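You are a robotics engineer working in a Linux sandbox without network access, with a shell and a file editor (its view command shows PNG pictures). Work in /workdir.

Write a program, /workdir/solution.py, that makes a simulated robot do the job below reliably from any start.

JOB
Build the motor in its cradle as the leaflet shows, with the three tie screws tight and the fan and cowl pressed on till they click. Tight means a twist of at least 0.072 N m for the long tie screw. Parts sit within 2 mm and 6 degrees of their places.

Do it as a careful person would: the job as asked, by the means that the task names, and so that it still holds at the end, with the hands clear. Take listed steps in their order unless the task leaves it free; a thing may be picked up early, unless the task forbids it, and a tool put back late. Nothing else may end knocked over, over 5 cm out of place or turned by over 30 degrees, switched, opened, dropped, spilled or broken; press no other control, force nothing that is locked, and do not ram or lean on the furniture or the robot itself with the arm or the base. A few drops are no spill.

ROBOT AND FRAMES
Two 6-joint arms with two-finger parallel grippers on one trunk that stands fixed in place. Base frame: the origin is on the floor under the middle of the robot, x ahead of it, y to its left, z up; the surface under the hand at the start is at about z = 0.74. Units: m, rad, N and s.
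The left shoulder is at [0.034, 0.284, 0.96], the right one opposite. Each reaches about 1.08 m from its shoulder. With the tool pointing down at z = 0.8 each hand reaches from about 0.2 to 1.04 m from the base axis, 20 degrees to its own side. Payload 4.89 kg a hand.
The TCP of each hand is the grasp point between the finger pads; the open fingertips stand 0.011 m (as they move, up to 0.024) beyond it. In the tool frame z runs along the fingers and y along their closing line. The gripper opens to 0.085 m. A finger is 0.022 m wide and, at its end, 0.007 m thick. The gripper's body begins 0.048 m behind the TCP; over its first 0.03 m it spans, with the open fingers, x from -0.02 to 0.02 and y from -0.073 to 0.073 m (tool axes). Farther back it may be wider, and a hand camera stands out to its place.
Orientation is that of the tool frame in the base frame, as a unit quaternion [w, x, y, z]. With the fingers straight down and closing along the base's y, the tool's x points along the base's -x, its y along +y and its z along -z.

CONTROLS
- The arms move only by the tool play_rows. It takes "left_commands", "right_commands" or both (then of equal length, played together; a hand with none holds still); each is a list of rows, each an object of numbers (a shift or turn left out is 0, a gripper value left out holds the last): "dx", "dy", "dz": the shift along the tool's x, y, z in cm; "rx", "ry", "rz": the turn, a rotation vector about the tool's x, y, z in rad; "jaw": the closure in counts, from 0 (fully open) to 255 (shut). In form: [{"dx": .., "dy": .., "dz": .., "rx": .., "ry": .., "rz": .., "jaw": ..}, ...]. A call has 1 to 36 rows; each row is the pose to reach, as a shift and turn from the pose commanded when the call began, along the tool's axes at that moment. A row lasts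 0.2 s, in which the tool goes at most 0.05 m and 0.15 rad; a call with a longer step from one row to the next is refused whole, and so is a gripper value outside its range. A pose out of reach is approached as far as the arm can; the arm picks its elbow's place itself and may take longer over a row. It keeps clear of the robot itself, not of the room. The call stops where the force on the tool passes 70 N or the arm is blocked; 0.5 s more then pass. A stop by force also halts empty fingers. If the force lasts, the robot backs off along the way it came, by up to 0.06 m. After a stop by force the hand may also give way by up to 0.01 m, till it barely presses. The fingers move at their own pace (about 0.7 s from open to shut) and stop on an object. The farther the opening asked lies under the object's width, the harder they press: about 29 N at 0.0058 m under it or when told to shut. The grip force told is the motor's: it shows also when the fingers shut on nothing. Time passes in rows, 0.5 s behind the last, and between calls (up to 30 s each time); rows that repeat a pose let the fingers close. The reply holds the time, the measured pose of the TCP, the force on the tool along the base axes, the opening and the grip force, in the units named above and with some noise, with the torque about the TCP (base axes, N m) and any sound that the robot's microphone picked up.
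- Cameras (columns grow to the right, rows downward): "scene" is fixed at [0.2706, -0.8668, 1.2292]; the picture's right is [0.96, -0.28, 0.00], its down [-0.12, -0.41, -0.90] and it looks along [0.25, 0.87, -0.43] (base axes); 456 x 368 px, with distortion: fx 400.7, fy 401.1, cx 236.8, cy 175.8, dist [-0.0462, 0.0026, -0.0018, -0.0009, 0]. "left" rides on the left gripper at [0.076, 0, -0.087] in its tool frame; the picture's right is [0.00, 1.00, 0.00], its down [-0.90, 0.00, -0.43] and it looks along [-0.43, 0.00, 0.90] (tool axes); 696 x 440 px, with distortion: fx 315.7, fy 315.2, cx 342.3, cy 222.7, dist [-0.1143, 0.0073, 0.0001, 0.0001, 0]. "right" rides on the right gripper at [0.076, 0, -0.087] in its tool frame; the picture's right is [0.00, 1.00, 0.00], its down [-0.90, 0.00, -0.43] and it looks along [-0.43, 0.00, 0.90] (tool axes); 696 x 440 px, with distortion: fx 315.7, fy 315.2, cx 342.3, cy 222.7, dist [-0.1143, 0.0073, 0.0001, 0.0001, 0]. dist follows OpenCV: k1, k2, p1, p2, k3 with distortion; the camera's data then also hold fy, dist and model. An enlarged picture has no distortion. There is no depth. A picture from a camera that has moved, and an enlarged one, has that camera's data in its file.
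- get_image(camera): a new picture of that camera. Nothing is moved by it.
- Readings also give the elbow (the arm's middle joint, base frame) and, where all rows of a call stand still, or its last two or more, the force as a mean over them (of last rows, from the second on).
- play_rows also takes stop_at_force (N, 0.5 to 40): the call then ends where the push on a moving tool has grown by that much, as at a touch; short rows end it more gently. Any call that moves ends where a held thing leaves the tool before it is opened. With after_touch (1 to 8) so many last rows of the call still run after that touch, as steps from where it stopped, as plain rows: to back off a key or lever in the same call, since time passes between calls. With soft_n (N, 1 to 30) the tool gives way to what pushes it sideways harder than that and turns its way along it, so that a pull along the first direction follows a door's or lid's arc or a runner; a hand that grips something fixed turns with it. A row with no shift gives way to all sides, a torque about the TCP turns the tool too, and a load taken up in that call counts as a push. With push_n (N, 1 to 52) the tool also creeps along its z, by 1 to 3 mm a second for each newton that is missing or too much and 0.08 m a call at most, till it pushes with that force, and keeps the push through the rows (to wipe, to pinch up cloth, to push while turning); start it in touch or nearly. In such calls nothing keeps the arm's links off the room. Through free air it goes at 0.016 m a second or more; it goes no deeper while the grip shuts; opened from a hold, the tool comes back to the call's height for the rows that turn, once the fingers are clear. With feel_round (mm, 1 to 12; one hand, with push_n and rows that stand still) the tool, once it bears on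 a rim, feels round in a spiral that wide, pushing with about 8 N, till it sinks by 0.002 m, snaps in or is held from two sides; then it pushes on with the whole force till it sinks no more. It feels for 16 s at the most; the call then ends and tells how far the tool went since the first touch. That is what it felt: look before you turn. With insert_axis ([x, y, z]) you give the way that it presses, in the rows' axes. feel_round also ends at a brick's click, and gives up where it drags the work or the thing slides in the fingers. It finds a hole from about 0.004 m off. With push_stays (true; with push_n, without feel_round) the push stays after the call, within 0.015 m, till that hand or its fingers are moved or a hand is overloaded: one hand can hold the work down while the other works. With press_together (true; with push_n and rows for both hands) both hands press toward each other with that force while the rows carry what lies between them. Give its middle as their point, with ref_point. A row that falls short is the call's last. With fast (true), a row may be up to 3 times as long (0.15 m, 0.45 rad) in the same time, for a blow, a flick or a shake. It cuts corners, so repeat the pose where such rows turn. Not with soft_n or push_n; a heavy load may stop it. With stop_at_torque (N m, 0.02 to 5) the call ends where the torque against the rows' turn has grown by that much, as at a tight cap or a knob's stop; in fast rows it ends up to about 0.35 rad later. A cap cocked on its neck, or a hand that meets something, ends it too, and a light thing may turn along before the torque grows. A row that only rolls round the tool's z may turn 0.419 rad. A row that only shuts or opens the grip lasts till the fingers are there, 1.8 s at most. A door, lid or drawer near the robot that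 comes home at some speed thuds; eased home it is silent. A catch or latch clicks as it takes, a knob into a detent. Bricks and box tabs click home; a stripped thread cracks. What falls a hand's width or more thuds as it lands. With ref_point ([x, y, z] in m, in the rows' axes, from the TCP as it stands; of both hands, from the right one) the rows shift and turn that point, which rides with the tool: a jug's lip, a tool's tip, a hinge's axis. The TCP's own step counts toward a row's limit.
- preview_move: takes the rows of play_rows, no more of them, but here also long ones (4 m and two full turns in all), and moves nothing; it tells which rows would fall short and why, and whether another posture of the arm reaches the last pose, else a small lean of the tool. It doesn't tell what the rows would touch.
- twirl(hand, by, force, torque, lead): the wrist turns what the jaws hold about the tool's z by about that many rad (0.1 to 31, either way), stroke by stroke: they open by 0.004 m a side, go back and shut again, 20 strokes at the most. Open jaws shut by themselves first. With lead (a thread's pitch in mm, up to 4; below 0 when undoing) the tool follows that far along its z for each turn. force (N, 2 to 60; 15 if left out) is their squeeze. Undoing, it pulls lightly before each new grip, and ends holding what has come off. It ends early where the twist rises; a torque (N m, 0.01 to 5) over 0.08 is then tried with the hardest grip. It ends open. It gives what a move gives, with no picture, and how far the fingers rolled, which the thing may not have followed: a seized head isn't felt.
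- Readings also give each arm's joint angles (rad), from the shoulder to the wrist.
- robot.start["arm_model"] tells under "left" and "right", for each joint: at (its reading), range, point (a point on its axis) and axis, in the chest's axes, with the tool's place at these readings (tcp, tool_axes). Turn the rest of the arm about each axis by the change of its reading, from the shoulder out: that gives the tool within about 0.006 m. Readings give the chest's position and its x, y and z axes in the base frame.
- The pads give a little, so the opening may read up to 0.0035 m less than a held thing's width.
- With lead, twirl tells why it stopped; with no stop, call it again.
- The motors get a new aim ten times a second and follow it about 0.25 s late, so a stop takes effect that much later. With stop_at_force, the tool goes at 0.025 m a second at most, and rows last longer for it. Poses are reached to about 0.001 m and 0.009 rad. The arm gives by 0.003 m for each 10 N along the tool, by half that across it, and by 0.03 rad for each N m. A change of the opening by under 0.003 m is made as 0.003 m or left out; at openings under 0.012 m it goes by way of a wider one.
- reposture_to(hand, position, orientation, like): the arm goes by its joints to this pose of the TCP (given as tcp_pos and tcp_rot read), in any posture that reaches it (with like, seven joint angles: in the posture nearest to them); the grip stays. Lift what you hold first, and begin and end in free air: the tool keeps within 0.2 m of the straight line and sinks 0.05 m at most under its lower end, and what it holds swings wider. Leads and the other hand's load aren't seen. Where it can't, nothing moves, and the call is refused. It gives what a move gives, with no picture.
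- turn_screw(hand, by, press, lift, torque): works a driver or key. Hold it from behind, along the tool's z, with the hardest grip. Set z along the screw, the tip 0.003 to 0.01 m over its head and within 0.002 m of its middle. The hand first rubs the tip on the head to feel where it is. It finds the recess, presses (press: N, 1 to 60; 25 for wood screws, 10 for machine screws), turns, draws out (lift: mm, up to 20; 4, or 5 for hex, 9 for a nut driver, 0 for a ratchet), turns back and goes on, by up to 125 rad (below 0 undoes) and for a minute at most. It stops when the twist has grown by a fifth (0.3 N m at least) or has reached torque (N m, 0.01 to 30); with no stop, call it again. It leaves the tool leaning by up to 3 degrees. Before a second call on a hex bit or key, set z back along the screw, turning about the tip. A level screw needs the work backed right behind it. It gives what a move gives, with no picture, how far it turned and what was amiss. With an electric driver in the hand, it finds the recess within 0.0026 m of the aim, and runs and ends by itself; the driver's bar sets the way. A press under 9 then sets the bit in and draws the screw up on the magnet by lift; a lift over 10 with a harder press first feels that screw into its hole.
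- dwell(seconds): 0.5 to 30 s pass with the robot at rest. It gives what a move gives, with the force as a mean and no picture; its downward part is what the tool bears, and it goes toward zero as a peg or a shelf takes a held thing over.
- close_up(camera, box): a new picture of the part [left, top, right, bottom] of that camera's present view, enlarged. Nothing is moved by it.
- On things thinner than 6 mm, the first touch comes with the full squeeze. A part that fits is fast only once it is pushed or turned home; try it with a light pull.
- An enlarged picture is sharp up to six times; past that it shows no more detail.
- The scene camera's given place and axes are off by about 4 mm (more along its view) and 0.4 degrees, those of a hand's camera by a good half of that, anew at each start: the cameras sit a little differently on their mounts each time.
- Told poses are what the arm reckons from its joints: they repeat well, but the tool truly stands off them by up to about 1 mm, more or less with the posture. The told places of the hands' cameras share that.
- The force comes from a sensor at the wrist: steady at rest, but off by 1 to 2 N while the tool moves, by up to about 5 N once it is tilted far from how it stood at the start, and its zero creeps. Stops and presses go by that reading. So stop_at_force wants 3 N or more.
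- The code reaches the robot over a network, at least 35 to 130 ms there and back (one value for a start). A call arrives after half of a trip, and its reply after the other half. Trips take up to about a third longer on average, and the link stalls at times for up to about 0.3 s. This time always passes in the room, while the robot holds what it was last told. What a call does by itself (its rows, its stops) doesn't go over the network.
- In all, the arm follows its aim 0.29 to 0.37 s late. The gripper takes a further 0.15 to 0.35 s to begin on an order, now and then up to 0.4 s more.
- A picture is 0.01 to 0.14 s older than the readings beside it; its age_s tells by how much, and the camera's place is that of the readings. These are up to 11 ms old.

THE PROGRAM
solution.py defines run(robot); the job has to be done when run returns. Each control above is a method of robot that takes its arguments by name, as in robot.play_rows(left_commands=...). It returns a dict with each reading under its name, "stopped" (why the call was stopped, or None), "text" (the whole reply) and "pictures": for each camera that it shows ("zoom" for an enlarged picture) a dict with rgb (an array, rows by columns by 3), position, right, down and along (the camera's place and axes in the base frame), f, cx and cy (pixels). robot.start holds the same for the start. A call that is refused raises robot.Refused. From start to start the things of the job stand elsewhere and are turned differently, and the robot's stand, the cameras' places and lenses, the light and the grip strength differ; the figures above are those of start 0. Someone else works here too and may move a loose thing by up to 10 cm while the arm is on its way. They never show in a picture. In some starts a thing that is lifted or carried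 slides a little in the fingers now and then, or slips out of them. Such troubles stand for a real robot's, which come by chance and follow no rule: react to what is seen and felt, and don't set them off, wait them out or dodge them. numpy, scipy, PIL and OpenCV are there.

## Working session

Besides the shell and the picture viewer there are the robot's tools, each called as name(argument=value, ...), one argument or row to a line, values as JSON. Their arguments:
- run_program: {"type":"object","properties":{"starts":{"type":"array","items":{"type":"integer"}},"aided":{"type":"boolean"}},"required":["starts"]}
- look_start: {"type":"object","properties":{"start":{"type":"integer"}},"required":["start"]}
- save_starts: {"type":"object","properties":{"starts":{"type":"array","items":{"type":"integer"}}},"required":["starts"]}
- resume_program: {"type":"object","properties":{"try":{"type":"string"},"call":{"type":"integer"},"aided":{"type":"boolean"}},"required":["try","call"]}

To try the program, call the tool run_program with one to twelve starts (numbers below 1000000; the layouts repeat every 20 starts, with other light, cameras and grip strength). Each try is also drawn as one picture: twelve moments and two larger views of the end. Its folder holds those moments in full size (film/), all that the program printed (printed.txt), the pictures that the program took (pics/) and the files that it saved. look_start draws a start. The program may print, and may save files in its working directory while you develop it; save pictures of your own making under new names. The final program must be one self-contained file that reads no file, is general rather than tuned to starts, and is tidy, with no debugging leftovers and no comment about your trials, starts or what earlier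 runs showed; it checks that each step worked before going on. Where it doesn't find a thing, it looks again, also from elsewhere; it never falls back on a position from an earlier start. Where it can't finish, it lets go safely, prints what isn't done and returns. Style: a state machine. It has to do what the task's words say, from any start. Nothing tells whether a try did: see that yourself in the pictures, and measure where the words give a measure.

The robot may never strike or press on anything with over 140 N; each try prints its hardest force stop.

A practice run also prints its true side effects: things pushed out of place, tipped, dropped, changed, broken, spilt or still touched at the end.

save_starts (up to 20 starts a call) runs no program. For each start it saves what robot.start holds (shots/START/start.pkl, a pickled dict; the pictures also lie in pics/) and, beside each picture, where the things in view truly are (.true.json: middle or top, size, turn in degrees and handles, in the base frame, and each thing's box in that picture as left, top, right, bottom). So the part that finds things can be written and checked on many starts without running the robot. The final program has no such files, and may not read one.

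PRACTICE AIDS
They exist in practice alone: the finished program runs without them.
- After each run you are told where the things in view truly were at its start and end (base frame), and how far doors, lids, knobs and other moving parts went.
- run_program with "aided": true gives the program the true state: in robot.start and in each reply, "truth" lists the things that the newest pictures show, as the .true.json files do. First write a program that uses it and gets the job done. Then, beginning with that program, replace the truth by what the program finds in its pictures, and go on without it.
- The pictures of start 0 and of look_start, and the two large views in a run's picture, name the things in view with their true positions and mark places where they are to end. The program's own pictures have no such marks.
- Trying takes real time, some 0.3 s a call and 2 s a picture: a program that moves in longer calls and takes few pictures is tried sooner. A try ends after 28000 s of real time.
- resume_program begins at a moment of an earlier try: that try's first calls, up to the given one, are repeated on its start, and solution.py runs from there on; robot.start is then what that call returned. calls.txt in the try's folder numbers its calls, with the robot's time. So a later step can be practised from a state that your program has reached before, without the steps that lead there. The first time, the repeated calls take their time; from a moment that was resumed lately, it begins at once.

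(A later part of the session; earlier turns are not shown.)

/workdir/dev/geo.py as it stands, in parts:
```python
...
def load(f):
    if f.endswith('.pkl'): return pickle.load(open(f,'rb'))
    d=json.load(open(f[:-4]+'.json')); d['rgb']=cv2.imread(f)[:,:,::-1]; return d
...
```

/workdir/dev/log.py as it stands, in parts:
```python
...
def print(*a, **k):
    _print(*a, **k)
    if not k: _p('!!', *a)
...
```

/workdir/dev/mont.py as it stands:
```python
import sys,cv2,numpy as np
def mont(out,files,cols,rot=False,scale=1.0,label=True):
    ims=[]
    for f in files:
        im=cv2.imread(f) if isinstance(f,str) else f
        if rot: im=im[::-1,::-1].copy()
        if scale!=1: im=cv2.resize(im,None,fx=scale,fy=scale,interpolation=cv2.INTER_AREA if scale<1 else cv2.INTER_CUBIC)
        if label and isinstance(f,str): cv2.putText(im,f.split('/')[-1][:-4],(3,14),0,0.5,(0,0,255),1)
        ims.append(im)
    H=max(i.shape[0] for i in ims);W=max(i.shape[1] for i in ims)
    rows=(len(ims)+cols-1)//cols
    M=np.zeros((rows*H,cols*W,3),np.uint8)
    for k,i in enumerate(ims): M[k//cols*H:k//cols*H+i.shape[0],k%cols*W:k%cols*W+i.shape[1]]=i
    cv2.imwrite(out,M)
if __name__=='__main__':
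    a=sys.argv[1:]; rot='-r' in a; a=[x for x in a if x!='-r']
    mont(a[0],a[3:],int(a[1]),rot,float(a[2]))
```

```bash
cd /workdir && ls dev && cat dev/build.sh dev/log.py dev/cfg_zoo.py dev/sl.py; cat dev/cfg.py; ls runs
```

```text
MR.pkl
base0.py
build.sh
cfg.py
cfg_driver.py
cfg_side.py
cfg_zoo.py
f_task_old.py
geo.py
h1.py
h2.py
h3.py
h4.py
h5.py
ik.py
key_table.py
keys.py
lg.sh
log.py
mont.py
rect.py
sl.py
src_032
src_035
src_036pre
sub.py
t1.py
t10.py
t11.py
t12.py
t13.py
t14.py
t15.py
t2.py
t3.py
t4.py
t5.py
t6.py
t7.py
t8.py
t9.py
x1.py
x2.py
x3.py
x4.py
x5.py
zoo.py
#!/bin/bash
# usage: build.sh [extra files]  -> solution.py
cd /workdir; cat src/[a-z]_*.py "$@" > solution.py


# ===== development logging (not part of the final file)
import pickle as _pk, os as _os, time as _time, traceback as _tb, re as _re
np.set_printoptions(precision=2, suppress=True, linewidth=200)
_S = {'n': 0, 'b': None, 'calls': 0, 't': 0, 'truth': None}
_LOG = open('log.txt', 'w')
def _p(*a):
    print(*a, file=_LOG); _LOG.flush()
_print = print
def print(*a, **k):
    _print(*a, **k)
    if not k: _p('!!', *a)
def _f(p):
    return '(%.1f %.1f %.1f)' % tuple((np.asarray(p) - [0, 0, 0.74]) * 1000)
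def _tv(pose):
    return '(%.1f %.1f)' % (pose.R[0, 2] / DEG, pose.R[1, 2] / DEG)
_KNOWN = {}
def _truth(things):
    things = things['things'] if isinstance(things, dict) else things
    for t in things:
        name = t['name'].split()[-1]; c = np.array(t['centre']); old = _KNOWN.setdefault(name, [])
        if any(norm(c - o[0]) < 0.0016 and abs(t.get('tilt', 0) - o[1]) < 2 and abs(wrap(t['yaw'] - o[2], 360)) < 3 for o in old): continue
        many = {'bearing': 2, 'screw': 3}.get(name, 1)
        if len(old) >= many and _S['calls'] > 2: _p('     truth', name, '(%.0f %.0f %.0f)' % tuple((c - [0, 0, .74]) * 1000), 'yaw', t['yaw'], 'tilt', t.get('tilt'))
        old.append((c, t.get('tilt', 0), t['yaw']))
        if many == 1: del old[:-1]
class _Robot:
    def __init__(s, r): s.r = r; s.start = r.start; s.Refused = r.Refused
    def __getattr__(s, name):
        def call(**k):
            _S['calls'] += 1
            try: rep = getattr(s.r, name)(**k)
            except s.r.Refused as e:
                _p('  #%d %s REFUSED %s' % (_S['calls'], name, e)); raise
            _S['t'] = rep.get('time_s', _S['t'])
            if rep.get('truth'): _truth(rep['truth']); _S['truth'] = rep['truth']
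            if name in ('close_up', 'get_image', 'preview_move'):
                if name == 'preview_move': _p('  preview', rep['text'][:300])
                return rep
            side = k.get('hand') or ('left' if 'left_commands' in k else 'right' if 'right_commands' in k else _S['b'].arm.side)
            rows = k.get(side + '_commands', [])
            opt = {a: b for a, b in k.items() if 'commands' not in a and a != 'hand'}
            w, x, y, z = rep[side + '_tcp_rot']; P = Pose(rep[side + '_tcp_pos'], Rotation.from_quat([x, y, z, w]).as_matrix())
            extra = [l for l in rep['text'].split('\n') if not _re.match(r'(time_s|left_|right_|chest|truth|left joints|right joints)', l) and l.strip()]
            _p('  #%d t%.0f %s %s n%d %s -> %s h%.1f lean%s F%s M%s w%.1f g%.0f %s' % (_S['calls'], _S['t'], side[0], name, len(rows), opt or '', _f(P.p), heading(P) / DEG, _tv(P),
               rep[side + '_wrist_force'], rep[side + '_moment'], rep[side + '_gripper_width'] * 1000, rep[side + '_finger_force'], ' | '.join(extra)[:600]))
            return rep
        return call
def _draw(view, shape, fit, guess, blockers, tag):
    im = np.clip(view.image, 0, 255).astype(np.uint8)[:, :, ::-1].copy()
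    for u, v in Outline(view, shape, fit.pose, blockers, spacing=7).uv: cv2.circle(im, (int(round(u)), int(round(v))), 1, (0, 0, 255), -1)
    _S['n'] += 1; name = 'm%03d_%s_%s.jpg' % (_S['n'], tag, shape.name.split()[-1])
    cv2.putText(im, '%.2f' % fit.score, (3, 32), 0, 0.6, (255, 0, 0), 2); cv2.imwrite(name, im); return name
_match = match
def match(view, shape, guess, spread, blockers=(), *a, **k):
    fit = _match(view, shape, guess, spread, blockers, *a, **k)
    import sys
    who = sys._getframe(1).f_code.co_name
    if who == 'check_hold': _S['holds'] = _S.get('holds', 0) + 1
    if who not in ('sightings', 'calibrated', 'hunt'):
        name = _draw(view, shape, fit, guess, blockers, _S.get('state', ''))
        _pk.dump(dict(call=view.call, camera=(view.camera.p, view.camera.R), shape=shape.name, guess=(guess.p, guess.R), fit=(fit.pose.p, fit.pose.R), spread=spread, tint=view.tint,
                      tool=view.tool, opening=view.opening, blockers=[(s.name, p.p, p.R) for s, p in [*blockers, *view.blockers[1:]]], who=who, pic=view.pic), open(name[:-4] + '.pkl', 'wb'))
        _p('   fit %s %s score %.2f at %s yaw %.1f tilt %s moved %s dyaw %.1f' % (name[:4], shape.name, fit.score, _f(fit.pose.p), fit.pose.yaw / DEG, _tv(fit.pose), (fit.pose.p - guess.p) * 1000, wrap(fit.pose.yaw - guess.yaw) / DEG), who)
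    return fit
_picture = Arm.picture
def _pic(self, box):
    v = _picture(self, box); v.call = _S['calls']; v.tool = (self.pose.p, self.pose.R); v.opening = self.opening; return v
Arm.picture = _pic
_vinit = View.__init__
def _vi(self, picture, *a):
    _vinit(self, picture, *a); self.pic = dict(picture); self.pic['rgb'] = cv2.imencode('.jpg', np.ascontiguousarray(picture['rgb']), [1, 97])[1]
View.__init__ = _vi
def _wrap(name):
    f = getattr(Builder, name)
    def g(self, *a, **k):
        _S['state'] = name
        _p('== %s %s  (call %d, t %.0f)' % (name, self.todo[0].shape.name if self.todo else '', _S['calls'], _S['t']))
        if name in ('choose', 'aim_driver', 'search', 'present', 'carry'): _save(self, name)
        if STOP(self, name): return None
        r = f(self, *a, **k)
        if name == 'survey': _p('   ', [(t.shape.name, _f(t.pose.p), round(t.worth, 2)) for t in self.bench.loose])
        if name == 'calibrate': _p('   ', [(s, a.mount.p * 1000, turn_vector(a.mount.R) * 1000, a.table) for s, a in self.arms.items()])
        if self.hold: _p('    hold', self.hold.p * 1000, _tv(self.hold))
        return r
    g.__name__ = name; setattr(Builder, name, g)
_NAMES = {id(v): k for k, v in globals().items() if isinstance(v, Shape)}
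View.__getstate__ = lambda s: dict(pic=s.pic, camera=s.camera, tint=s.tint, opening=s.opening, tool=s.tool)
def _vset(s, d):
    pic = dict(d['pic']); pic['rgb'] = cv2.imdecode(pic['rgb'], 1); s.__init__(pic, None, d['tint']); s.camera = d['camera']; s.opening = d['opening']; s.tool = d['tool']; s.blockers = [(fingers(s.opening), Pose(*s.tool))]
View.__setstate__ = _vset
class _P(_pk.Pickler):
    def persistent_id(s, o):
        if isinstance(o, Shape) and id(o) in _NAMES: return ('shape', _NAMES[id(o)])
        if isinstance(o, Step): return ('step', STEPS.index(o))
        if isinstance(o, _Robot): return ('robot', 0)
        if isinstance(o, Grasp): return ('grasp', [g for s in STEPS for g in (s.top, s.side)].index(o))
        if isinstance(o, type) and o.__name__ in globals() and globals()[o.__name__] is o and o is not Rotation: return ('class', o.__name__)
class _U(_pk.Unpickler):
    def persistent_load(s, i): return {'shape': globals().get, 'class': globals().get, 'step': STEPS.__getitem__, 'grasp': [g for s in STEPS for g in (s.top, s.side)].__getitem__, 'robot': lambda _: _S['robot']}[i[0]](i[1])
def _save(b, name):
    _P(open('s%03d_%s.pkl' % (_S['calls'], name), 'wb')).dump({k: v for k, v in b.__dict__.items() if k != 'survey'})
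for _n in ('survey calibrate choose sight locate grip carry insert press check finish tighten aim_driver set_down give_up search present offer').split():
    if hasattr(Builder, _n): _wrap(_n)
def run(robot):
    robot = _S['robot'] = _Robot(robot)
    global START
    START = ([n for n, k in globals().get('KEYS', {}).items() if norm(np.r_[robot.start['left_tcp_pos'], robot.start['right_tcp_pos']] - k) < 0.002] + [-1])[0]
    if robot.start.get('truth'): _truth(robot.start['truth'])
    try:
        if RESUME:
            b = Builder.__new__(Builder); b.__dict__ = _U(open(RESUME, 'rb')).load(); _S['b'] = b
            name = _os.path.basename(RESUME)[:-4]; _S['calls'] = int(name[1:].split('_')[0])
            first = getattr(b, name.split('_', 1)[1])
            if 'HOOK' in globals(): first = HOOK(b) or first
            b.survey = first
        else:
            b = _S['b'] = Builder(robot)
            if 'SETUP' in globals(): SETUP(b)
        b.run()
    except Exception:
        _p(_tb.format_exc()); print(_tb.format_exc()[-600:])
    print('calls', _S['calls'], 't', _S['t'], 'todo', [s.shape.name for s in b.todo])
RESUME = None
def STOP(b, name): return b.setbacks > 5
ZOO = {1001: 1, 1002: 2, 1003: 3, 1004: 4, 1005: 5, 1006: 6, 1007: 6}
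def _raw(v): return dict(pic=v.pic, camera=(v.camera.p, v.camera.R), tint=v.tint, tool=v.tool, opening=v.opening)
def drop_move(b, goal, share):
    """travels to the goal and opens the fingers after that share of the rows"""
    arm = b.arm; rec = []
    play = arm.play; arm.play = lambda poses, *a, **k: rec.extend(poses) or False
    b.travel(goal); del arm.play
    rows = arm.commands(rec[:36]); rr = rows[arm.side + '_commands']
    for r in rr[max(0, int(round(share * (len(rr) - 1))) - 2):]: r['jaw'] = round(jaw_count(min(b.grasp.width + 0.016, 0.085)))
    arm.take(b.robot.play_rows(**rows)); arm.aim = arm.pose if arm.stopped else rec[:36][-1]
def SETUP(b):
    _p('START', START, _os.getcwd())
    if START not in ZOO: return
    rng = np.random.default_rng(START); first = ZOO[START]; carry0, aim0 = b.carry, b.aim_driver
    def zoo():
        k = STEPS.index(b.step)
        if k < first: return carry0()
        base = b.step.base; shape = b.step.shape
        goal = b.arm.aim; head = np.array([*b.bench.topmost(CRADLE).pose.p[:2], b.arm.table + (b.step.seat + b.step.lead if shape is not DRIVER else 0.125) + 0.02])
        if b.step.spot.any(): head += b.step.spot
        goal = tool(head - DOWN @ b.hold.p)
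        share = rng.uniform(0.72, 0.95) if k == first else rng.uniform(0.35, 1.0)
        drop_move(b, goal, share); b.hold = None; b.arm.rest(2.0)
        arm, pose, before = b.before; b.arm.move(b.arm.aim.raised(0.06)); b.travel(pose, 0.085); wide = arm.overview()
        rec = dict(shape=shape.name, before=_raw(before), after=_raw(wide), table=arm.table, share=share, views=[], solids=[(s.name, p.p, p.R) for s, p in b.bench.solids()])
        def where():
            th = _S['truth']; th = th['things'] if isinstance(th, dict) else th
            c = [t for t in th if t['name'].split()[-1] == shape.name.split()[-1] and not any(o.shape is shape and norm(o.pose.at(shape.middle) - t['centre']) < 0.008 for o in b.bench.loose + b.bench.built + gone)]
            return c[0] if c else None
        t = where()
        if t is None:
            b.travel(arm.mirrored(LOOKOUTS[0])); rec['lookout'] = _raw(arm.overview()); t = where()
        _p('ZOO', shape.name, round(share, 2), t and (_f(t['centre']), t['yaw'], t['tilt']))
        if t:
            rec['truth'] = t; c = np.array(t['centre']); r = max(shape.height / 2, shape.radius) * 1.15 + 0.012
            gone.append(Thing(shape, Pose(c - shape.middle)))
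            box = c + r * np.array([[1, 0, 0], [-1, 0, 0], [0, 1, 0], [0, -1, 0]])
            rec['views'].append(_raw(arm.look(box)))
            if c[2] > 0.735 and abs(c[1]) < 0.55 and 0.25 < c[0] < 0.66:
                for yaw, slant in ((0, 15), (70 * np.sign(-arm.sign), 30)):
                    pose = arm.viewpoint(c, 0.2 + max(0, 0.86 - c[2]) + (0.08 if c[1] < -0.17 else 0), yaw * DEG, slant * DEG)
                    if b.travel(pose): rec['views'].append(_raw(arm.look(box)))
        _pk.dump(rec, open('zoo%02d.pkl' % k, 'wb'))
        b.todo.pop(0); b.setbacks = 0
        return b.choose
    gone = []
    b.carry = b.aim_driver = zoo
    sight0 = b.bench.topmost
    def topmost(shape):
        try: return sight0(shape)
        except IndexError: return Thing(shape, sight0(CRADLE).pose.raised([s for s in STEPS if s.shape is shape][0].seat))
    b.bench.topmost = topmost
    globals()['_save'] = lambda *a: None
    def search():
        b.hold = None; b.arm.move(b.arm.aim.raised(0.08)); b.bench.forget(b.thing); b.todo.pop(0); b.setbacks = 0; return b.choose
    b.search = search
#!/usr/bin/env python3
"""short log: sl.py RUN [from] [to] : states, fits, truth, stops, messages"""
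import sys,re,glob
run=glob.glob('/workdir/runs/'+sys.argv[1])[0]; a=sys.argv[2] if len(sys.argv)>2 else '=='; b=sys.argv[3] if len(sys.argv)>3 else None
on=False; out=[]; truth=[]
for l in open(run+'/log.txt'):
    l=l.rstrip()
    if not on and re.search(a,l): on=True
    elif on and b and re.search(b,l): break
    if not on or 'preview' in l or l.startswith('    hold') or l.startswith('    [('): continue
    if l.startswith('=='): m=re.match(r'== (\w+) (.*?) *\(call (\d+)',l); out.append('\n' * (m[1] in('choose','aim_driver'))+'[%s%s %s]'%(m[1],' '+m[2] if m[1]=='choose' else '',m[3])); continue
    m=re.match(r'\s+fit (m\d+) (.*) score (\S+) at (\(.*?\)) yaw (\S+) tilt (\(.*?\)) moved \[(.*?)\] dyaw (\S+)',l)
    if m:
        d=[float(x) for x in m[7].split()]; out.append('%s %s %s%s'%(m[1],m[2].split()[-1],m[3][1:],' d(%.1f %.1f %.1f)'%tuple(d) if max(map(abs,d))>1.2 else '')); continue
    if 'truth' in l: truth.append(l.strip()[6:].replace('.0','').replace('yaw ','y').replace('tilt ','t')); continue
    m=re.match(r'\s+#(\d+) t\d+ (\w) (\w+) n\d+ (.*?) -> (\(.*?\)) h(\S+) lean(\(.*?\)) F(\[.*?\]) M.*? w(\S+) g(\d+) ?(.*)',l)
    if m:
        t=m[11]; t=re.sub(r'stopped in row (\d+) .*?: the force on the tool changed.*',r'STOP',t); t=re.sub(r'stopped in row \d+ .*?: (.{0,30}).*',r'\1',t)
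        if t or m[3]=='turn_screw': out.append('#%s %s w%s %s%s'%(m[1],m[5],m[9],t,' T:'+truth[-1] if truth else ''))
        truth=[]; continue
    out.append(l.strip())
print(' '.join(out).replace(' \n','\n'))
RESUME = None
def STOP(b, name): return b.setbacks>3
002_start0
003_start0
004_start0
005_start0
006_start0
007_start0
008_start0
009_start0
010_start1
010_start2
010_start4
010_start7
011_start1
012_start1
013_start1
014_start0
015_start0
016_start0
017_start0
018_start0
019_start0
020_start0
021_start0
022_start4
023_start0
024_start0
025_start0
026_start0
027_start0
028_start0
029_start0
030_start0
031_start0
032_start0
032_start1
032_start10
032_start2
032_start3
032_start7
033_start0
035_start0
035_start10
035_start1001
035_start1002
035_start1003
035_start1004
035_start1005
035_start1006
```

```bash
cd /workdir && cat dev/ik.py dev/zoo.py dev/h5.py dev/sub.py; cat dev/keys.py; ls runs/035_start10 | head -50; ls runs/035_start1001 | head -60
```

```text
from geo import *
exec(open('/workdir/src/d_arm.py').read())
class IK:
    def __init__(s,start,side):
        m=start['arm_model'][side]; s.J=[dict(at=a,range=b,point=c,axis=d) for a,b,c,d in zip(m['at'],m['range'],m['point'],m['axis'])]; s.tcp=Pose(m['tcp'],np.array(m['tool_axes']).T)
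        s.chest=Pose(start['chest position'],np.array(start['chest axes']).T); s.q0=np.array([j['at'] for j in s.J]); s.rng=np.array([j['range'] for j in s.J])
    def fk(s,q):
        T=s.chest; ax=[]; 
        for j,a in zip(s.J,q-s.q0):
            p=np.array(j['point']); w=np.array(j['axis']); ax.append((T.at(p),T.R@w)); R=turn(w*a); T=T*Pose(p-R@p,R)
        return T*s.tcp,ax
    def solve(s,q,goal):
        free=s.rng[:,1]-s.rng[:,0]>0.1
        for _ in range(30):
            T,ax=s.fk(q); e=np.r_[goal.p-T.p,turn_vector(goal.R@T.R.T)]
            J=np.array([np.r_[np.cross(w,T.p-p),w] for p,w in ax]).T*free
            if norm(e)<1e-4: break
            d=J.T@np.linalg.solve(J@J.T+1e-4*np.eye(6),e); q=q+d*min(1,0.3/norm(d))
        return q,norm(e)
    def path(s,goals):
        q=s.q0.copy(); P=s.fk(q)[0]; margin=9; fast=0
        for g in goals:
            for p in Arm.line(None,P,g,0.03):
                q2,e=s.solve(q,p); fast=max(fast,abs(q2-q).max()); q=q2
                if e>1e-3: return None
                free=s.rng[:,1]-s.rng[:,0]>0.1
                margin=min(margin,np.minimum(q-s.rng[:,0],s.rng[:,1]-q)[free].min())
            P=g
        return q,margin,fast
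import sys; sys.path.insert(0,'/workdir/dev')
from geo import *
for _f in ['/workdir/src/d_arm.py','/workdir/src/e_bench.py']: exec(compile(open(_f).read(),_f,'exec'))
SH={s.name:s for s in list(globals().values()) if isinstance(s,Shape)}
def mk(d):
    pic=dict(d['pic']); pic['rgb']=cv2.imdecode(pic['rgb'],1)
    v=View(pic,None,d['tint']); v.camera=Pose(*d['camera']); v.tool=Pose(*d['tool']); v.blockers=[(fingers(d['opening']),v.tool)]; v.rgb=pic['rgb']
    return v
def zoo(f):
    r=pickle.load(open(f,'rb')); r['shape']=SH[r['shape']]; r['f']=f; r['id']=f.split('_start')[1].replace('/zoo','-')[:-4]
    for k in ('before','after','lookout'):
        if k in r: r[k]=mk(r[k])
    r['views']=[mk(v) for v in r['views']]; r['solids']=[(SH[n],Pose(p,R)) for n,p,R in r['solids']]
    return r
FILES=sorted(glob.glob('/workdir/runs/035_*/zoo*.pkl'))
def bgr(v): return v.rgb[:,:,::-1].copy()
from zoo import *
import time
from multiprocessing import Pool
cv2.setNumThreads(1)
def one(f):
    r=zoo(f); t=r.get('truth'); sh=r['shape']
    if not t or len(r['views'])<2 or sh.height<2.5*sh.radius: return None
    b=Bench(); b.built=[Thing(*s) for s in r['solids']]
    a=r['after']; a.tint=a.table_colour()
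    m=changes(r['before'],a,r['table']); P=patches(m)
    c=a.project(np.array(t['centre']))
    d=[np.linalg.norm(np.argwhere(p)[:,::-1]-c,axis=1).min() for p in P]
    head='%-8s %-6s t%3d y%4d %s'%(r['id'],sh.name.split()[-1][-6:],t['tilt'],t['yaw'],' '.join('%d%s'%(p.sum(),'*'*bool(x<20)) for p,x in zip(P,d)))
    res=[]; im=None
    for k,p in enumerate(P[:2]):
        spot=b.landing(a,np.argwhere(p).mean(0)[::-1],r['table'])
        def mark(v): return np.float32(np.clip(2*v.strangeness(v.pixels())-2,-1,1)*~v.covered(r['solids']+v.blockers,int(2*MM*v.scale(spot))))
        marks=[(a,np.float32(np.where(p,1,np.minimum(mark(a),0))))]+[(v,mark(v)) for v in r['views'][1:]]
        floor=lambda pts: b.floor(pts,r['table']); spots=[spot[2],r['table']]
        t0=time.time(); fit=lying(marks,sh,spots,floor); t0=time.time()-t0
        ax=fit.pose.R[:,2]
        res.append('%s%02d/%d/t%d/y%d'%('*'*bool(d[k]<20),fit.score*100,norm(fit.pose.at(sh.middle)-t['centre'])/MM,fit.pose.tilt/DEG,np.arctan2(ax[1],ax[0])/DEG))
        if d[k]<20 or im is None:
            w=r['views'][2]; im=draw(w,[(sh,fit.pose)],s=2); im=cv2.resize(im,None,fx=.5,fy=.5,interpolation=cv2.INTER_AREA); c=w.project(fit.pose.at(UP*sh.height)); cv2.circle(im,tuple(int(x) for x in c),25,(0,255,0),2); cv2.putText(im,r['id'],(3,30),0,1,(0,0,255),2)
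    return '%-44s t%2.0f '%(head,t0)+'  '.join(res),im
if __name__=='__main__':
    F=[f for f in FILES if not sys.argv[1:] or any(a in f.replace('/zoo','-') for a in sys.argv[1:])]
    out=[o for o in Pool(2).map(one,F,1) if o]
    for o in sorted(out,key=lambda o:o[0][9:15]): print(o[0])
    mont('/workdir/v/a.jpg',[o[1] for o in out],6 if len(out)>16 else 4,scale=0.42 if len(out)>16 else 0.6)
def sub(f,a,b,n=1):
    f='/workdir/src/'+f if '/' not in f else f
    s=open(f).read(); assert s.count(a)==n,(f,a,s.count(a)); open(f,'w').write(s.replace(a,b))
def between(f,a,b,new):
    f='/workdir/src/'+f if '/' not in f else f
    s=open(f).read(); i=s.index(a); j=s.index(b,i); open(f,'w').write(s[:i]+new+s[j:])
"""writes dev/key_table.py: which start number a start is (for the practice harness only)"""
import pickle,glob,os
t={}
for d in glob.glob('/workdir/shots/*'):
    s=pickle.load(open(d+'/start.pkl','rb'))
    t[int(os.path.basename(d))]=[*s['left_tcp_pos'],*s['right_tcp_pos']]
open('/workdir/dev/key_table.py','w').write('KEYS = %r\n'%t); print(len(t))
calls.txt
film
film.png
log.txt
m001_sight_cradle.jpg
m001_sight_cradle.pkl
m002_locate_flange.jpg
m002_locate_flange.pkl
m003_locate_flange.jpg
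m003_locate_flange.pkl
m004_carry_flange.jpg
m004_carry_flange.pkl
m005_carry_flange.jpg
m005_carry_flange.pkl
m006_check_flange.jpg
m006_check_flange.pkl
m007_sight_flange.jpg
m007_sight_flange.pkl
m008_locate_bearing.jpg
m008_locate_bearing.pkl
m009_locate_bearing.jpg
m009_locate_bearing.pkl
m010_sight_flange.jpg
m010_sight_flange.pkl
m011_locate_bearing.jpg
m011_locate_bearing.pkl
m012_locate_bearing.jpg
m012_locate_bearing.pkl
m013_carry_bearing.jpg
m013_carry_bearing.pkl
m014_carry_bearing.jpg
m014_carry_bearing.pkl
m015_check_bearing.jpg
m015_check_bearing.pkl
m016_sight_flange.jpg
m016_sight_flange.pkl
m017_locate_stator.jpg
m017_locate_stator.pkl
m018_locate_stator.jpg
m018_locate_stator.pkl
m019_carry_stator.jpg
m019_carry_stator.pkl
m020_carry_stator.jpg
m020_carry_stator.pkl
m021_check_stator.jpg
m021_check_stator.pkl
m022_sight_stator.jpg
m022_sight_stator.pkl
m023_locate_rotor.jpg
m023_locate_rotor.pkl
calls.txt
film
film.png
log.txt
m001_sight_cradle.jpg
m001_sight_cradle.pkl
m002_locate_flange.jpg
m002_locate_flange.pkl
m003_locate_flange.jpg
m003_locate_flange.pkl
m004_carry_flange.jpg
m004_carry_flange.pkl
m005_carry_flange.jpg
m005_carry_flange.pkl
m006_check_flange.jpg
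m006_check_flange.pkl
m007_sight_flange.jpg
m007_sight_flange.pkl
m008_locate_bearing.jpg
m008_locate_bearing.pkl
m009_locate_bearing.jpg
m009_locate_bearing.pkl
m010_sight_flange.jpg
m010_sight_flange.pkl
m011_locate_stator.jpg
m011_locate_stator.pkl
m012_locate_stator.jpg
m012_locate_stator.pkl
m013_sight_stator.jpg
m013_sight_stator.pkl
m014_locate_rotor.jpg
m014_locate_rotor.pkl
m015_locate_rotor.jpg
m015_locate_rotor.pkl
m016_sight_rotor.jpg
m016_sight_rotor.pkl
m017_locate_bearing.jpg
m017_locate_bearing.pkl
m018_locate_bearing.jpg
m018_locate_bearing.pkl
m019_sight_rotor.jpg
m019_sight_rotor.pkl
m020_locate_bearing.jpg
m020_locate_bearing.pkl
m021_locate_bearing.jpg
m021_locate_bearing.pkl
m022_sight_rotor.jpg
m022_sight_rotor.pkl
m023_locate_shield.jpg
m023_locate_shield.pkl
m024_locate_shield.jpg
m024_locate_shield.pkl
m025_sight_shield.jpg
m025_sight_shield.pkl
m026_locate_screw.jpg
m026_locate_screw.pkl
m027_locate_screw.jpg
m027_locate_screw.pkl
m028_sight_shield.jpg
m028_sight_shield.pkl
```

```bash
cd /workdir && head -c 5000 runs/035_start10/log.txt; grep -h preview runs/035_start*/log.txt | cut -c1-330 | sort | uniq -c | sort -rn | head -20
```

```text
START 10 /workdir/runs/035_start10
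== survey flange  (call 0, t 0)
  #1 t4 l play_rows n14  -> (360.0 240.6 380.7) h-0.0 lean(0.0 0.0) F[0.4, -0.5, -1.1] M[0.06, 0.05, -0.01] w85.1 g0 
  #8 t21 l play_rows n13  -> (381.1 580.2 379.8) h-0.0 lean(0.0 -0.1) F[0.0, -0.9, -0.5] M[0.12, -0.01, 0.0] w85.1 g0 
  #9 t25 r play_rows n12  -> (359.6 -239.8 380.1) h-0.0 lean(0.0 -0.3) F[0.3, -0.2, 0.1] M[0.02, 0.04, 0.0] w85.1 g0 
    [('bearing', '(338.2 376.9 -0.2)', np.float64(0.62)), ('flange', '(304.5 170.9 -0.1)', np.float64(0.6)), ('fan', '(422.8 -252.0 1.1)', np.float64(0.6)), ('cradle', '(453.6 22.9 -0.6)', np.float64(0.59)), ('stator', '(550.8 187.3 0.8)', np.float64(0.58)), ('tie screw', '(523.4 -166.9 3.1)', np.float64(0.54)), ('tie screw', '(523.4 -128.8 3.1)', np.float64(0.54)), ('tie screw', '(523.4 -205.0 3.0)', np.float64(0.53)), ('bearing', '(436.8 347.2 0.1)', np.float64(0.51)), ('end shield', '(345.0 -109.9 0.5)', np.float64(0.49)), ('cowl', '(371.0 -378.8 1.3)', np.float64(0.48)), ('screwdriver', '(519.5 -300.1 3.7)', np.float64(0.38)), ('seal', '(307.6 -241.9 0.1)', np.float64(0.34)), ('rotor', '(494.1 312.8 4.6)', np.float64(0.31))]
== calibrate flange  (call 11, t 25)
  #12 t30 r play_rows n14  -> (528.7 22.8 205.7) h-0.0 lean(0.1 0.0) F[-0.4, -0.5, 0.0] M[0.06, -0.08, 0.01] w85.1 g0 
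  #14 t32 r play_rows n6  -> (487.2 22.4 141.3) h-0.0 lean(0.1 0.0) F[0.3, 0.4, 0.9] M[-0.06, 0.03, 0.0] w85.1 g0 
  #16 t36 r play_rows n15  -> (453.7 -7.0 127.5) h90.0 lean(-0.2 0.2) F[-0.3, 0.4, -0.1] M[-0.05, -0.05, 0.0] w85.1 g0 
  #18 t42 r play_rows n26  -> (452.8 -15.9 152.7) h-90.0 lean(-0.1 -0.1) F[-0.2, 0.0, -0.5] M[-0.02, -0.01, 0.0] w85.1 g0 
  #20 t50 r play_rows n31  -> (490.2 -20.2 134.5) h130.2 lean(-0.0 0.3) F[-0.2, 0.3, -0.4] M[-0.05, -0.03, 0.01] w85.1 g0 
  #22 t54 r play_rows n18  -> (391.6 -39.4 133.1) h45.1 lean(20.3 20.4) F[0.1, -0.5, 0.0] M[0.06, 0.06, 0.02] w85.1 g0 
  #24 t57 r play_rows n13  -> (402.3 22.5 125.3) h-0.1 lean(-0.1 0.0) F[-0.3, 0.1, 0.3] M[-0.01, -0.05, -0.01] w85.1 g0 
  #26 t65 r play_rows n22  -> (379.7 -579.9 380.9) h-0.1 lean(-0.1 0.1) F[-0.2, 0.4, -0.3] M[-0.07, 0.0, -0.01] w85.1 g0 
  #27 t70 l play_rows n21  -> (530.2 23.7 206.6) h-0.0 lean(0.0 0.0) F[0.7, -0.4, -0.5] M[0.04, 0.1, -0.01] w85.1 g0 
  #29 t72 l play_rows n6  -> (488.8 24.0 142.4) h-0.0 lean(0.0 0.0) F[0.9, -0.4, 0.1] M[0.06, 0.13, 0.01] w85.1 g0 
  #31 t76 l play_rows n15  -> (455.0 54.6 128.7) h-89.9 lean(-0.2 -0.2) F[0.5, -0.8, -0.5] M[0.09, 0.06, 0.0] w85.1 g0 
  #33 t82 l play_rows n26  -> (456.0 62.7 153.7) h89.8 lean(0.0 0.0) F[0.3, -1.3, -0.7] M[0.18, 0.04, -0.01] w85.1 g0 
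  #35 t89 l play_rows n31  -> (491.5 68.7 134.8) h-129.8 lean(-0.1 0.2) F[-0.1, -1.1, -0.8] M[0.14, -0.02, 0.0] w85.1 g0 
  #37 t93 l play_rows n18  -> (393.5 86.6 133.9) h-45.1 lean(20.1 -20.5) F[1.7, -2.2, -0.4] M[0.29, 0.18, 0.02] w85.1 g0 
  #39 t97 l play_rows n13  -> (404.7 24.0 126.7) h0.0 lean(0.3 0.3) F[0.5, 0.2, -0.9] M[-0.04, 0.08, 0.0] w85.1 g0 
    [('left', array([1.17, 1.12, 0.96]), array([ 0.79,  0.45, -0.34]), np.float64(0.7399758857903752)), ('right', array([-1.27, -0.36,  9.59]), array([1.  , 0.05, 0.72]), np.float64(0.7401126428080799))]
== choose flange  (call 40, t 97)
  preview every row is in reach
== sight flange  (call 41, t 97)
  #42 t101 l play_rows n7  -> (473.9 24.6 210.6) h-0.0 lean(-0.1 0.1) F[0.8, -0.9, -0.6] M[0.12, 0.1, 0.0] w85.1 g0 
   fit m001 cradle score 0.79 at (454.9 25.2 0.0) yaw -0.0 tilt (-0.1 -0.2) moved [-0.06  0.15  0.03] dyaw 0.0 measure
== locate flange  (call 44, t 101)
  #45 t105 l play_rows n11  -> (304.7 171.5 107.8) h2.7 lean(0.0 -0.1) F[1.3, -1.7, -0.3] M[0.24, 0.17, 0.0] w42.9 g0 
   fit m002 flange score 0.70 at (306.2 173.0 -0.2) yaw 1.9 tilt (0.1 -0.0) moved [ 1.7   2.05 -0.13] dyaw -0.8 measure
  #47 t108 l play_rows n5  -> (306.0 173.0 60.9) h1.8 lean(-0.1 -0.1) F[0.7, -0.9, 0.1] M[0.13, 0.09, 0.0] w42.9 g0 
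   fit m003 flange score 0.70 at (306.1 172.9 -0.1) yaw 1.9 tilt (0.1 -0.0) moved [-0.09 -0.08  0.02] dyaw 0.0 measure
== grip flange  (call 48, t 108)
  #49 t109 l play_rows n2  -> (305.9 173.0 61.0) h1.8 lean(-0.1 -0.1) F[0.6, -0.7, 0.3] M[0.08, 0.08, 0.01] w42.9 g0 
  #50 t111 l play_rows n6 {'stop_at_force': 6} -> (306.0 173.0 37.9) h1.8 lean(-0.1 -0.1) F[0.7, -0.5, 0.2] M[0.05, 0.08, 0.0] w42.9 g0 
  #51 t112 l play_rows n1  -> (306.1 172.9 37.8) h1.8 lean(-0.1 -0.1) F[1.3, -0.8, 0.3] M[0.09, 0.1, 0.0] w32.8 g23 
     truth flange (306 174 24) yaw -88.0 tilt 0
  #52 t114 l play_rows n3  -> (306.3 173.4 49.6) h1.8 lean(-0.1 -0.1) F[-0.1, -0.5, -2.0] M[0.05, -0.02, -0.02] w32.8 g22 
    hold [-0.05 -0.   37.93] (0.0 0.0)
== carry flange  (call 52, t 114)
     truth flange (454 25 74) yaw -90.0 tilt 0
  #53 t116 l play_rows n10  -> (454.6 24.7 99.4) h-0.0 lean(-0.3 0.3) F[0.1, 0.2, -1.8] M[-0.03, 0.02, 0.0] w32.8 g22 
   fit m004 flange score 0.66 at (454.2 25.5 61.4) yaw 0.1 tilt (0.4 -0.5) moved [-0.23  0.62 -0.03] dyaw 0.0 <genexpr>
   fit m005 flange sco    113   preview every row is in reach
      4   preview left hand would fall short: row 2 (row 2: the arm would meet the robot's body; short by 0.007 m and 0.0 rad; no clear posture reaches the last pose from here; it does with the tool turned by [-0.192, 0.192, 0.0] rad about the base axes)
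      3   preview left hand would fall short: row 2 (row 2: the arm would meet the robot's body; short by 0.057 m and 0.0 rad; another posture of the arm reaches the last pose)
      2   preview right hand would fall short: row 2 (row 2: the arm would meet the robot's body; short by 0.041 m and 0.0 rad; no clear posture reaches the last pose from here; it does with the tool turned by [-0.262, 0.0, 0.0] rad about the base axes)
      2   preview left hand would fall short: row 2 (row 2: the arm would meet the robot's body; short by 0.055 m and 0.0 rad; no clear posture reaches the last pose from here; it does with the tool turned by [-0.192, 0.192, 0.0] rad about the base axes)
      2   preview left hand would fall short: row 2 (row 2: the arm would meet the robot's body; short by 0.05 m and 0.0 rad; no clear posture reaches the last pose from here; it does with the tool turned by [-0.192, 0.192, 0.0] rad about the base axes)
      2   preview left hand would fall short: row 2 (row 2: the arm would meet the robot's body; short by 0.041 m and 0.0 rad; no clear posture reaches the last pose from here; it does with the tool turned by [-0.192, 0.192, 0.0] rad about the base axes)
      2   preview left hand would fall short: row 2 (row 2: the arm would meet the robot's body; short by 0.04 m and 0.0 rad; no clear posture reaches the last pose from here; it does with the tool turned by [-0.192, 0.192, 0.0] rad about the base axes)
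      2   preview left hand would fall short: row 2 (row 2: the arm would meet the robot's body; short by 0.028 m and 0.0 rad; no clear posture reaches the last pose from here; it does with the tool turned by [-0.192, 0.192, 0.0] rad about the base axes)
      1   preview right hand would fall short: row 2 (row 2: the arm would meet the robot's body; short by 0.084 m and 0.0 rad; another posture of the arm reaches the last pose)
      1   preview right hand would fall short: row 2 (row 2: the arm would meet the robot's body; short by 0.05 m and 0.0 rad; no clear posture reaches the last pose from here; it does with the tool turned by [-0.192, 0.192, 0.0] rad about the base axes)
      1   preview right hand would fall short: row 2 (row 2: the arm would meet the robot's body; short by 0.028 m and 0.0 rad; no clear posture reaches the last pose from here; it does with the tool turned by [-0.262, 0.0, 0.0] rad about the base axes)
      1   preview right hand would fall short: row 2 (row 2: the arm would meet the robot's body; short by 0.019 m and 0.0 rad; no clear posture reaches the last pose from here; it does with the tool turned by [-0.262, 0.0, 0.0] rad about the base axes)
      1   preview right hand would fall short: row 2 (row 2: the arm would meet the robot's body; short by 0.008 m and 0.0 rad; no clear posture reaches the last pose from here; it does with the tool turned by [-0.227, 0.14, 0.035] rad about the base axes)
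      1   preview right hand would fall short: row 1, 2 (row 1: the arm would meet the robot's body; short by 0.016 m and 0.052 rad; no clear posture reaches the last pose from here; it does with the tool turned by [-0.227, 0.14, -0.035] rad about the base axes)
      1   preview left hand would fall short: row 2 (row 2: the arm would meet the robot's body; short by 0.106 m and 0.0 rad; another posture of the arm reaches the last pose)
      1   preview left hand would fall short: row 2 (row 2: the arm would meet the robot's body; short by 0.074 m and 0.0 rad; another posture of the arm reaches the last pose)
      1   preview left hand would fall short: row 2 (row 2: the arm would meet the robot's body; short by 0.066 m and 0.0 rad; another posture of the arm reaches the last pose)
      1   preview left hand would fall short: row 2 (row 2: the arm would meet the robot's body; short by 0.061 m and 0.0 rad; no clear posture reaches the last pose from here; it does with the tool turned by [-0.262, 0.0, 0.0] rad about the base axes)
      1   preview left hand would fall short: row 2 (row 2: the arm would meet the robot's body; short by 0.06 m and 0.0 rad; another posture of the arm reaches the last pose)
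```

```bash
cd /workdir && cat dev/geo.py | head -30; ls shots | tr '\n' ' '; ls shots/10 shots/10/pics; python3 - <<'E'
import json,glob
t=json.load(open(glob.glob('/workdir/shots/10/pics/*scene*.true.json')[0]))
t=t['things'] if isinstance(t,dict) else t
for x in t: print({k:v for k,v in x.items() if k not in('box',)})
E
```

```text
import sys,pickle,json,glob,os
sys.path.insert(0,'/workdir/dev')
from mont import mont
for _f in sorted(glob.glob('/workdir/src/[a-c]*.py')): exec(compile(open(_f).read(),_f,'exec'))
np.set_printoptions(precision=2,suppress=True,linewidth=200)
def load(f):
    if f.endswith('.pkl'): return pickle.load(open(f,'rb'))
    d=json.load(open(f[:-4]+'.json')); d['rgb']=cv2.imread(f)[:,:,::-1]; return d
def draw(view,items,blockers=(),crop=False,s=1):
    im=np.clip(view.image,0,255).astype(np.uint8)[:,:,::-1].copy()
    if s!=1: im=cv2.resize(im,None,fx=s,fy=s,interpolation=cv2.INTER_CUBIC)
    allp=[]
    for sh,po in items:
        o=Outline(view,sh,po,[b for b in list(items)+list(blockers) if b[1] is not po],spacing=7)
        for u,v in o.uv: cv2.circle(im,(int(round((u+.5)*s-.5)),int(round((v+.5)*s-.5))),1 if s>1 else 0,(0,0,255),-1)
        allp.append(o.uv)
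    if crop:
        a=np.vstack(allp)*s; lo=np.maximum(a.min(0)-15,0).astype(int); hi=(a.max(0)+15).astype(int); im=im[lo[1]:hi[1],lo[0]:hi[0]].copy()
    return im
def heat(views,poses,shape,rr,zz,at=None,step=0.1):
    """mean edge strength of the ring (r,z), per view"""
    rs=np.arange(*rr,step); zs=np.arange(*zz,step); ang=np.linspace(0,2*np.pi,72,endpoint=False); out=[]
    for v,po in zip(views,poses):
        H=np.zeros((len(zs),len(rs)))
        for i,z in enumerate(zs):
          for x,y in Shape.spots(at):
            P=np.stack([x+rs[:,None]*np.cos(ang),y+rs[:,None]*np.sin(ang),np.full((len(rs),72),z)],-1)*MM
            T=np.stack([-np.sin(ang),np.cos(ang),0*ang],-1)*1e-4
            uv=v.project(po.at(P)); al=unit(v.project(po.at(P+T))-uv); n=np.stack([-al[...,1],al[...,0]],-1)
            a,b=v.slopes(uv,n); H[i]+=(np.log1p(np.linalg.norm(a,axis=-1))*edge_worth(a,b)).mean(1)
0 1 10 1001 1002 1003 1004 1005 1006 1007 11 12 13 14 15 16 17 18 19 2 3 4 5 6 7 8 9 shots/10:
pics
start.pkl

shots/10/pics:
000_left.json
000_left.png
000_left.true.json
000_right.json
000_right.png
000_right.true.json
000_scene.json
000_scene.png
000_scene.true.json
{'name': 'round motor flange', 'centre': [0.306, 0.173, 0.752], 'size': [0.092, 0.092, 0.024], 'yaw': -88.0, 'tilt': 0, 'foot_top_z': [0.74, 0.764]}
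{'name': 'small sealed bearing', 'centre': [0.439, 0.349, 0.744], 'size': [0.026, 0.026, 0.008], 'yaw': -84.0, 'tilt': 0, 'foot_top_z': [0.74, 0.748]}
{'name': 'small sealed bearing', 'centre': [0.339, 0.378, 0.744], 'size': [0.026, 0.026, 0.008], 'yaw': -111.0, 'tilt': 0, 'foot_top_z': [0.74, 0.748]}
{'name': 'finned motor stator', 'centre': [0.551, 0.19, 0.773], 'size': [0.058, 0.058, 0.066], 'yaw': -67.0, 'tilt': 0, 'foot_top_z': [0.74, 0.806]}
{'name': 'motor rotor', 'centre': [0.495, 0.315, 0.81], 'size': [0.031, 0.031, 0.13], 'yaw': -90.0, 'tilt': 0, 'foot_top_z': [0.745, 0.875]}
{'name': 'motor end shield', 'centre': [0.353, -0.111, 0.759], 'size': [0.079, 0.077, 0.037], 'yaw': -117.0, 'tilt': 0, 'foot_top_z': [0.74, 0.777]}
{'name': 'rubber shaft seal', 'centre': [0.31, -0.238, 0.744], 'size': [0.02, 0.02, 0.009], 'yaw': -78.0, 'tilt': 0, 'foot_top_z': [0.74, 0.749]}
{'name': 'long tie screw', 'centre': [0.525, -0.127, 0.776], 'size': [0.009, 0.009, 0.067], 'yaw': -90.0, 'tilt': 0, 'foot_top_z': [0.743, 0.81]}
{'name': 'long tie screw', 'centre': [0.525, -0.165, 0.776], 'size': [0.009, 0.009, 0.067], 'yaw': -90.0, 'tilt': 0, 'foot_top_z': [0.743, 0.81]}
{'name': 'long tie screw', 'centre': [0.525, -0.203, 0.776], 'size': [0.009, 0.009, 0.067], 'yaw': -90.0, 'tilt': 0, 'foot_top_z': [0.743, 0.81]}
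{'name': 'cooling fan', 'centre': [0.425, -0.252, 0.746], 'size': [0.046, 0.046, 0.013], 'yaw': -92.0, 'tilt': 0, 'foot_top_z': [0.74, 0.753]}
{'name': 'fan cowl', 'centre': [0.373, -0.376, 0.76], 'size': [0.058, 0.058, 0.04], 'yaw': -63.0, 'tilt': 0, 'foot_top_z': [0.74, 0.78]}
{'name': 'leaflet', 'centre': [0.763, 0.139, 0.873], 'size': [0.42, 0.193, 0.265], 'yaw': -95.0, 'tilt': 0, 'foot_top_z': [0.74, 1.005]}
{'name': 'cross screwdriver', 'centre': [0.518, -0.295, 0.845], 'size': [0.204, 0.034, 0.031], 'yaw': 102.0, 'tilt': 87, 'foot_top_z': [0.742, 0.948], 'handles': [[0.519, -0.299, 0.902]]}
{'name': 'ear defenders', 'centre': [0.805, 0.475, 0.781], 'size': [0.126, 0.191, 0.082], 'yaw': -75.0, 'tilt': 0, 'foot_top_z': [0.74, 0.822], 'handles': [[0.892, 0.499, 0.757]]}
{'name': 'masking tape', 'centre': [0.805, -0.335, 0.752], 'size': [0.112, 0.112, 0.025], 'yaw': -84.0, 'tilt': 0, 'foot_top_z': [0.74, 0.765]}
```

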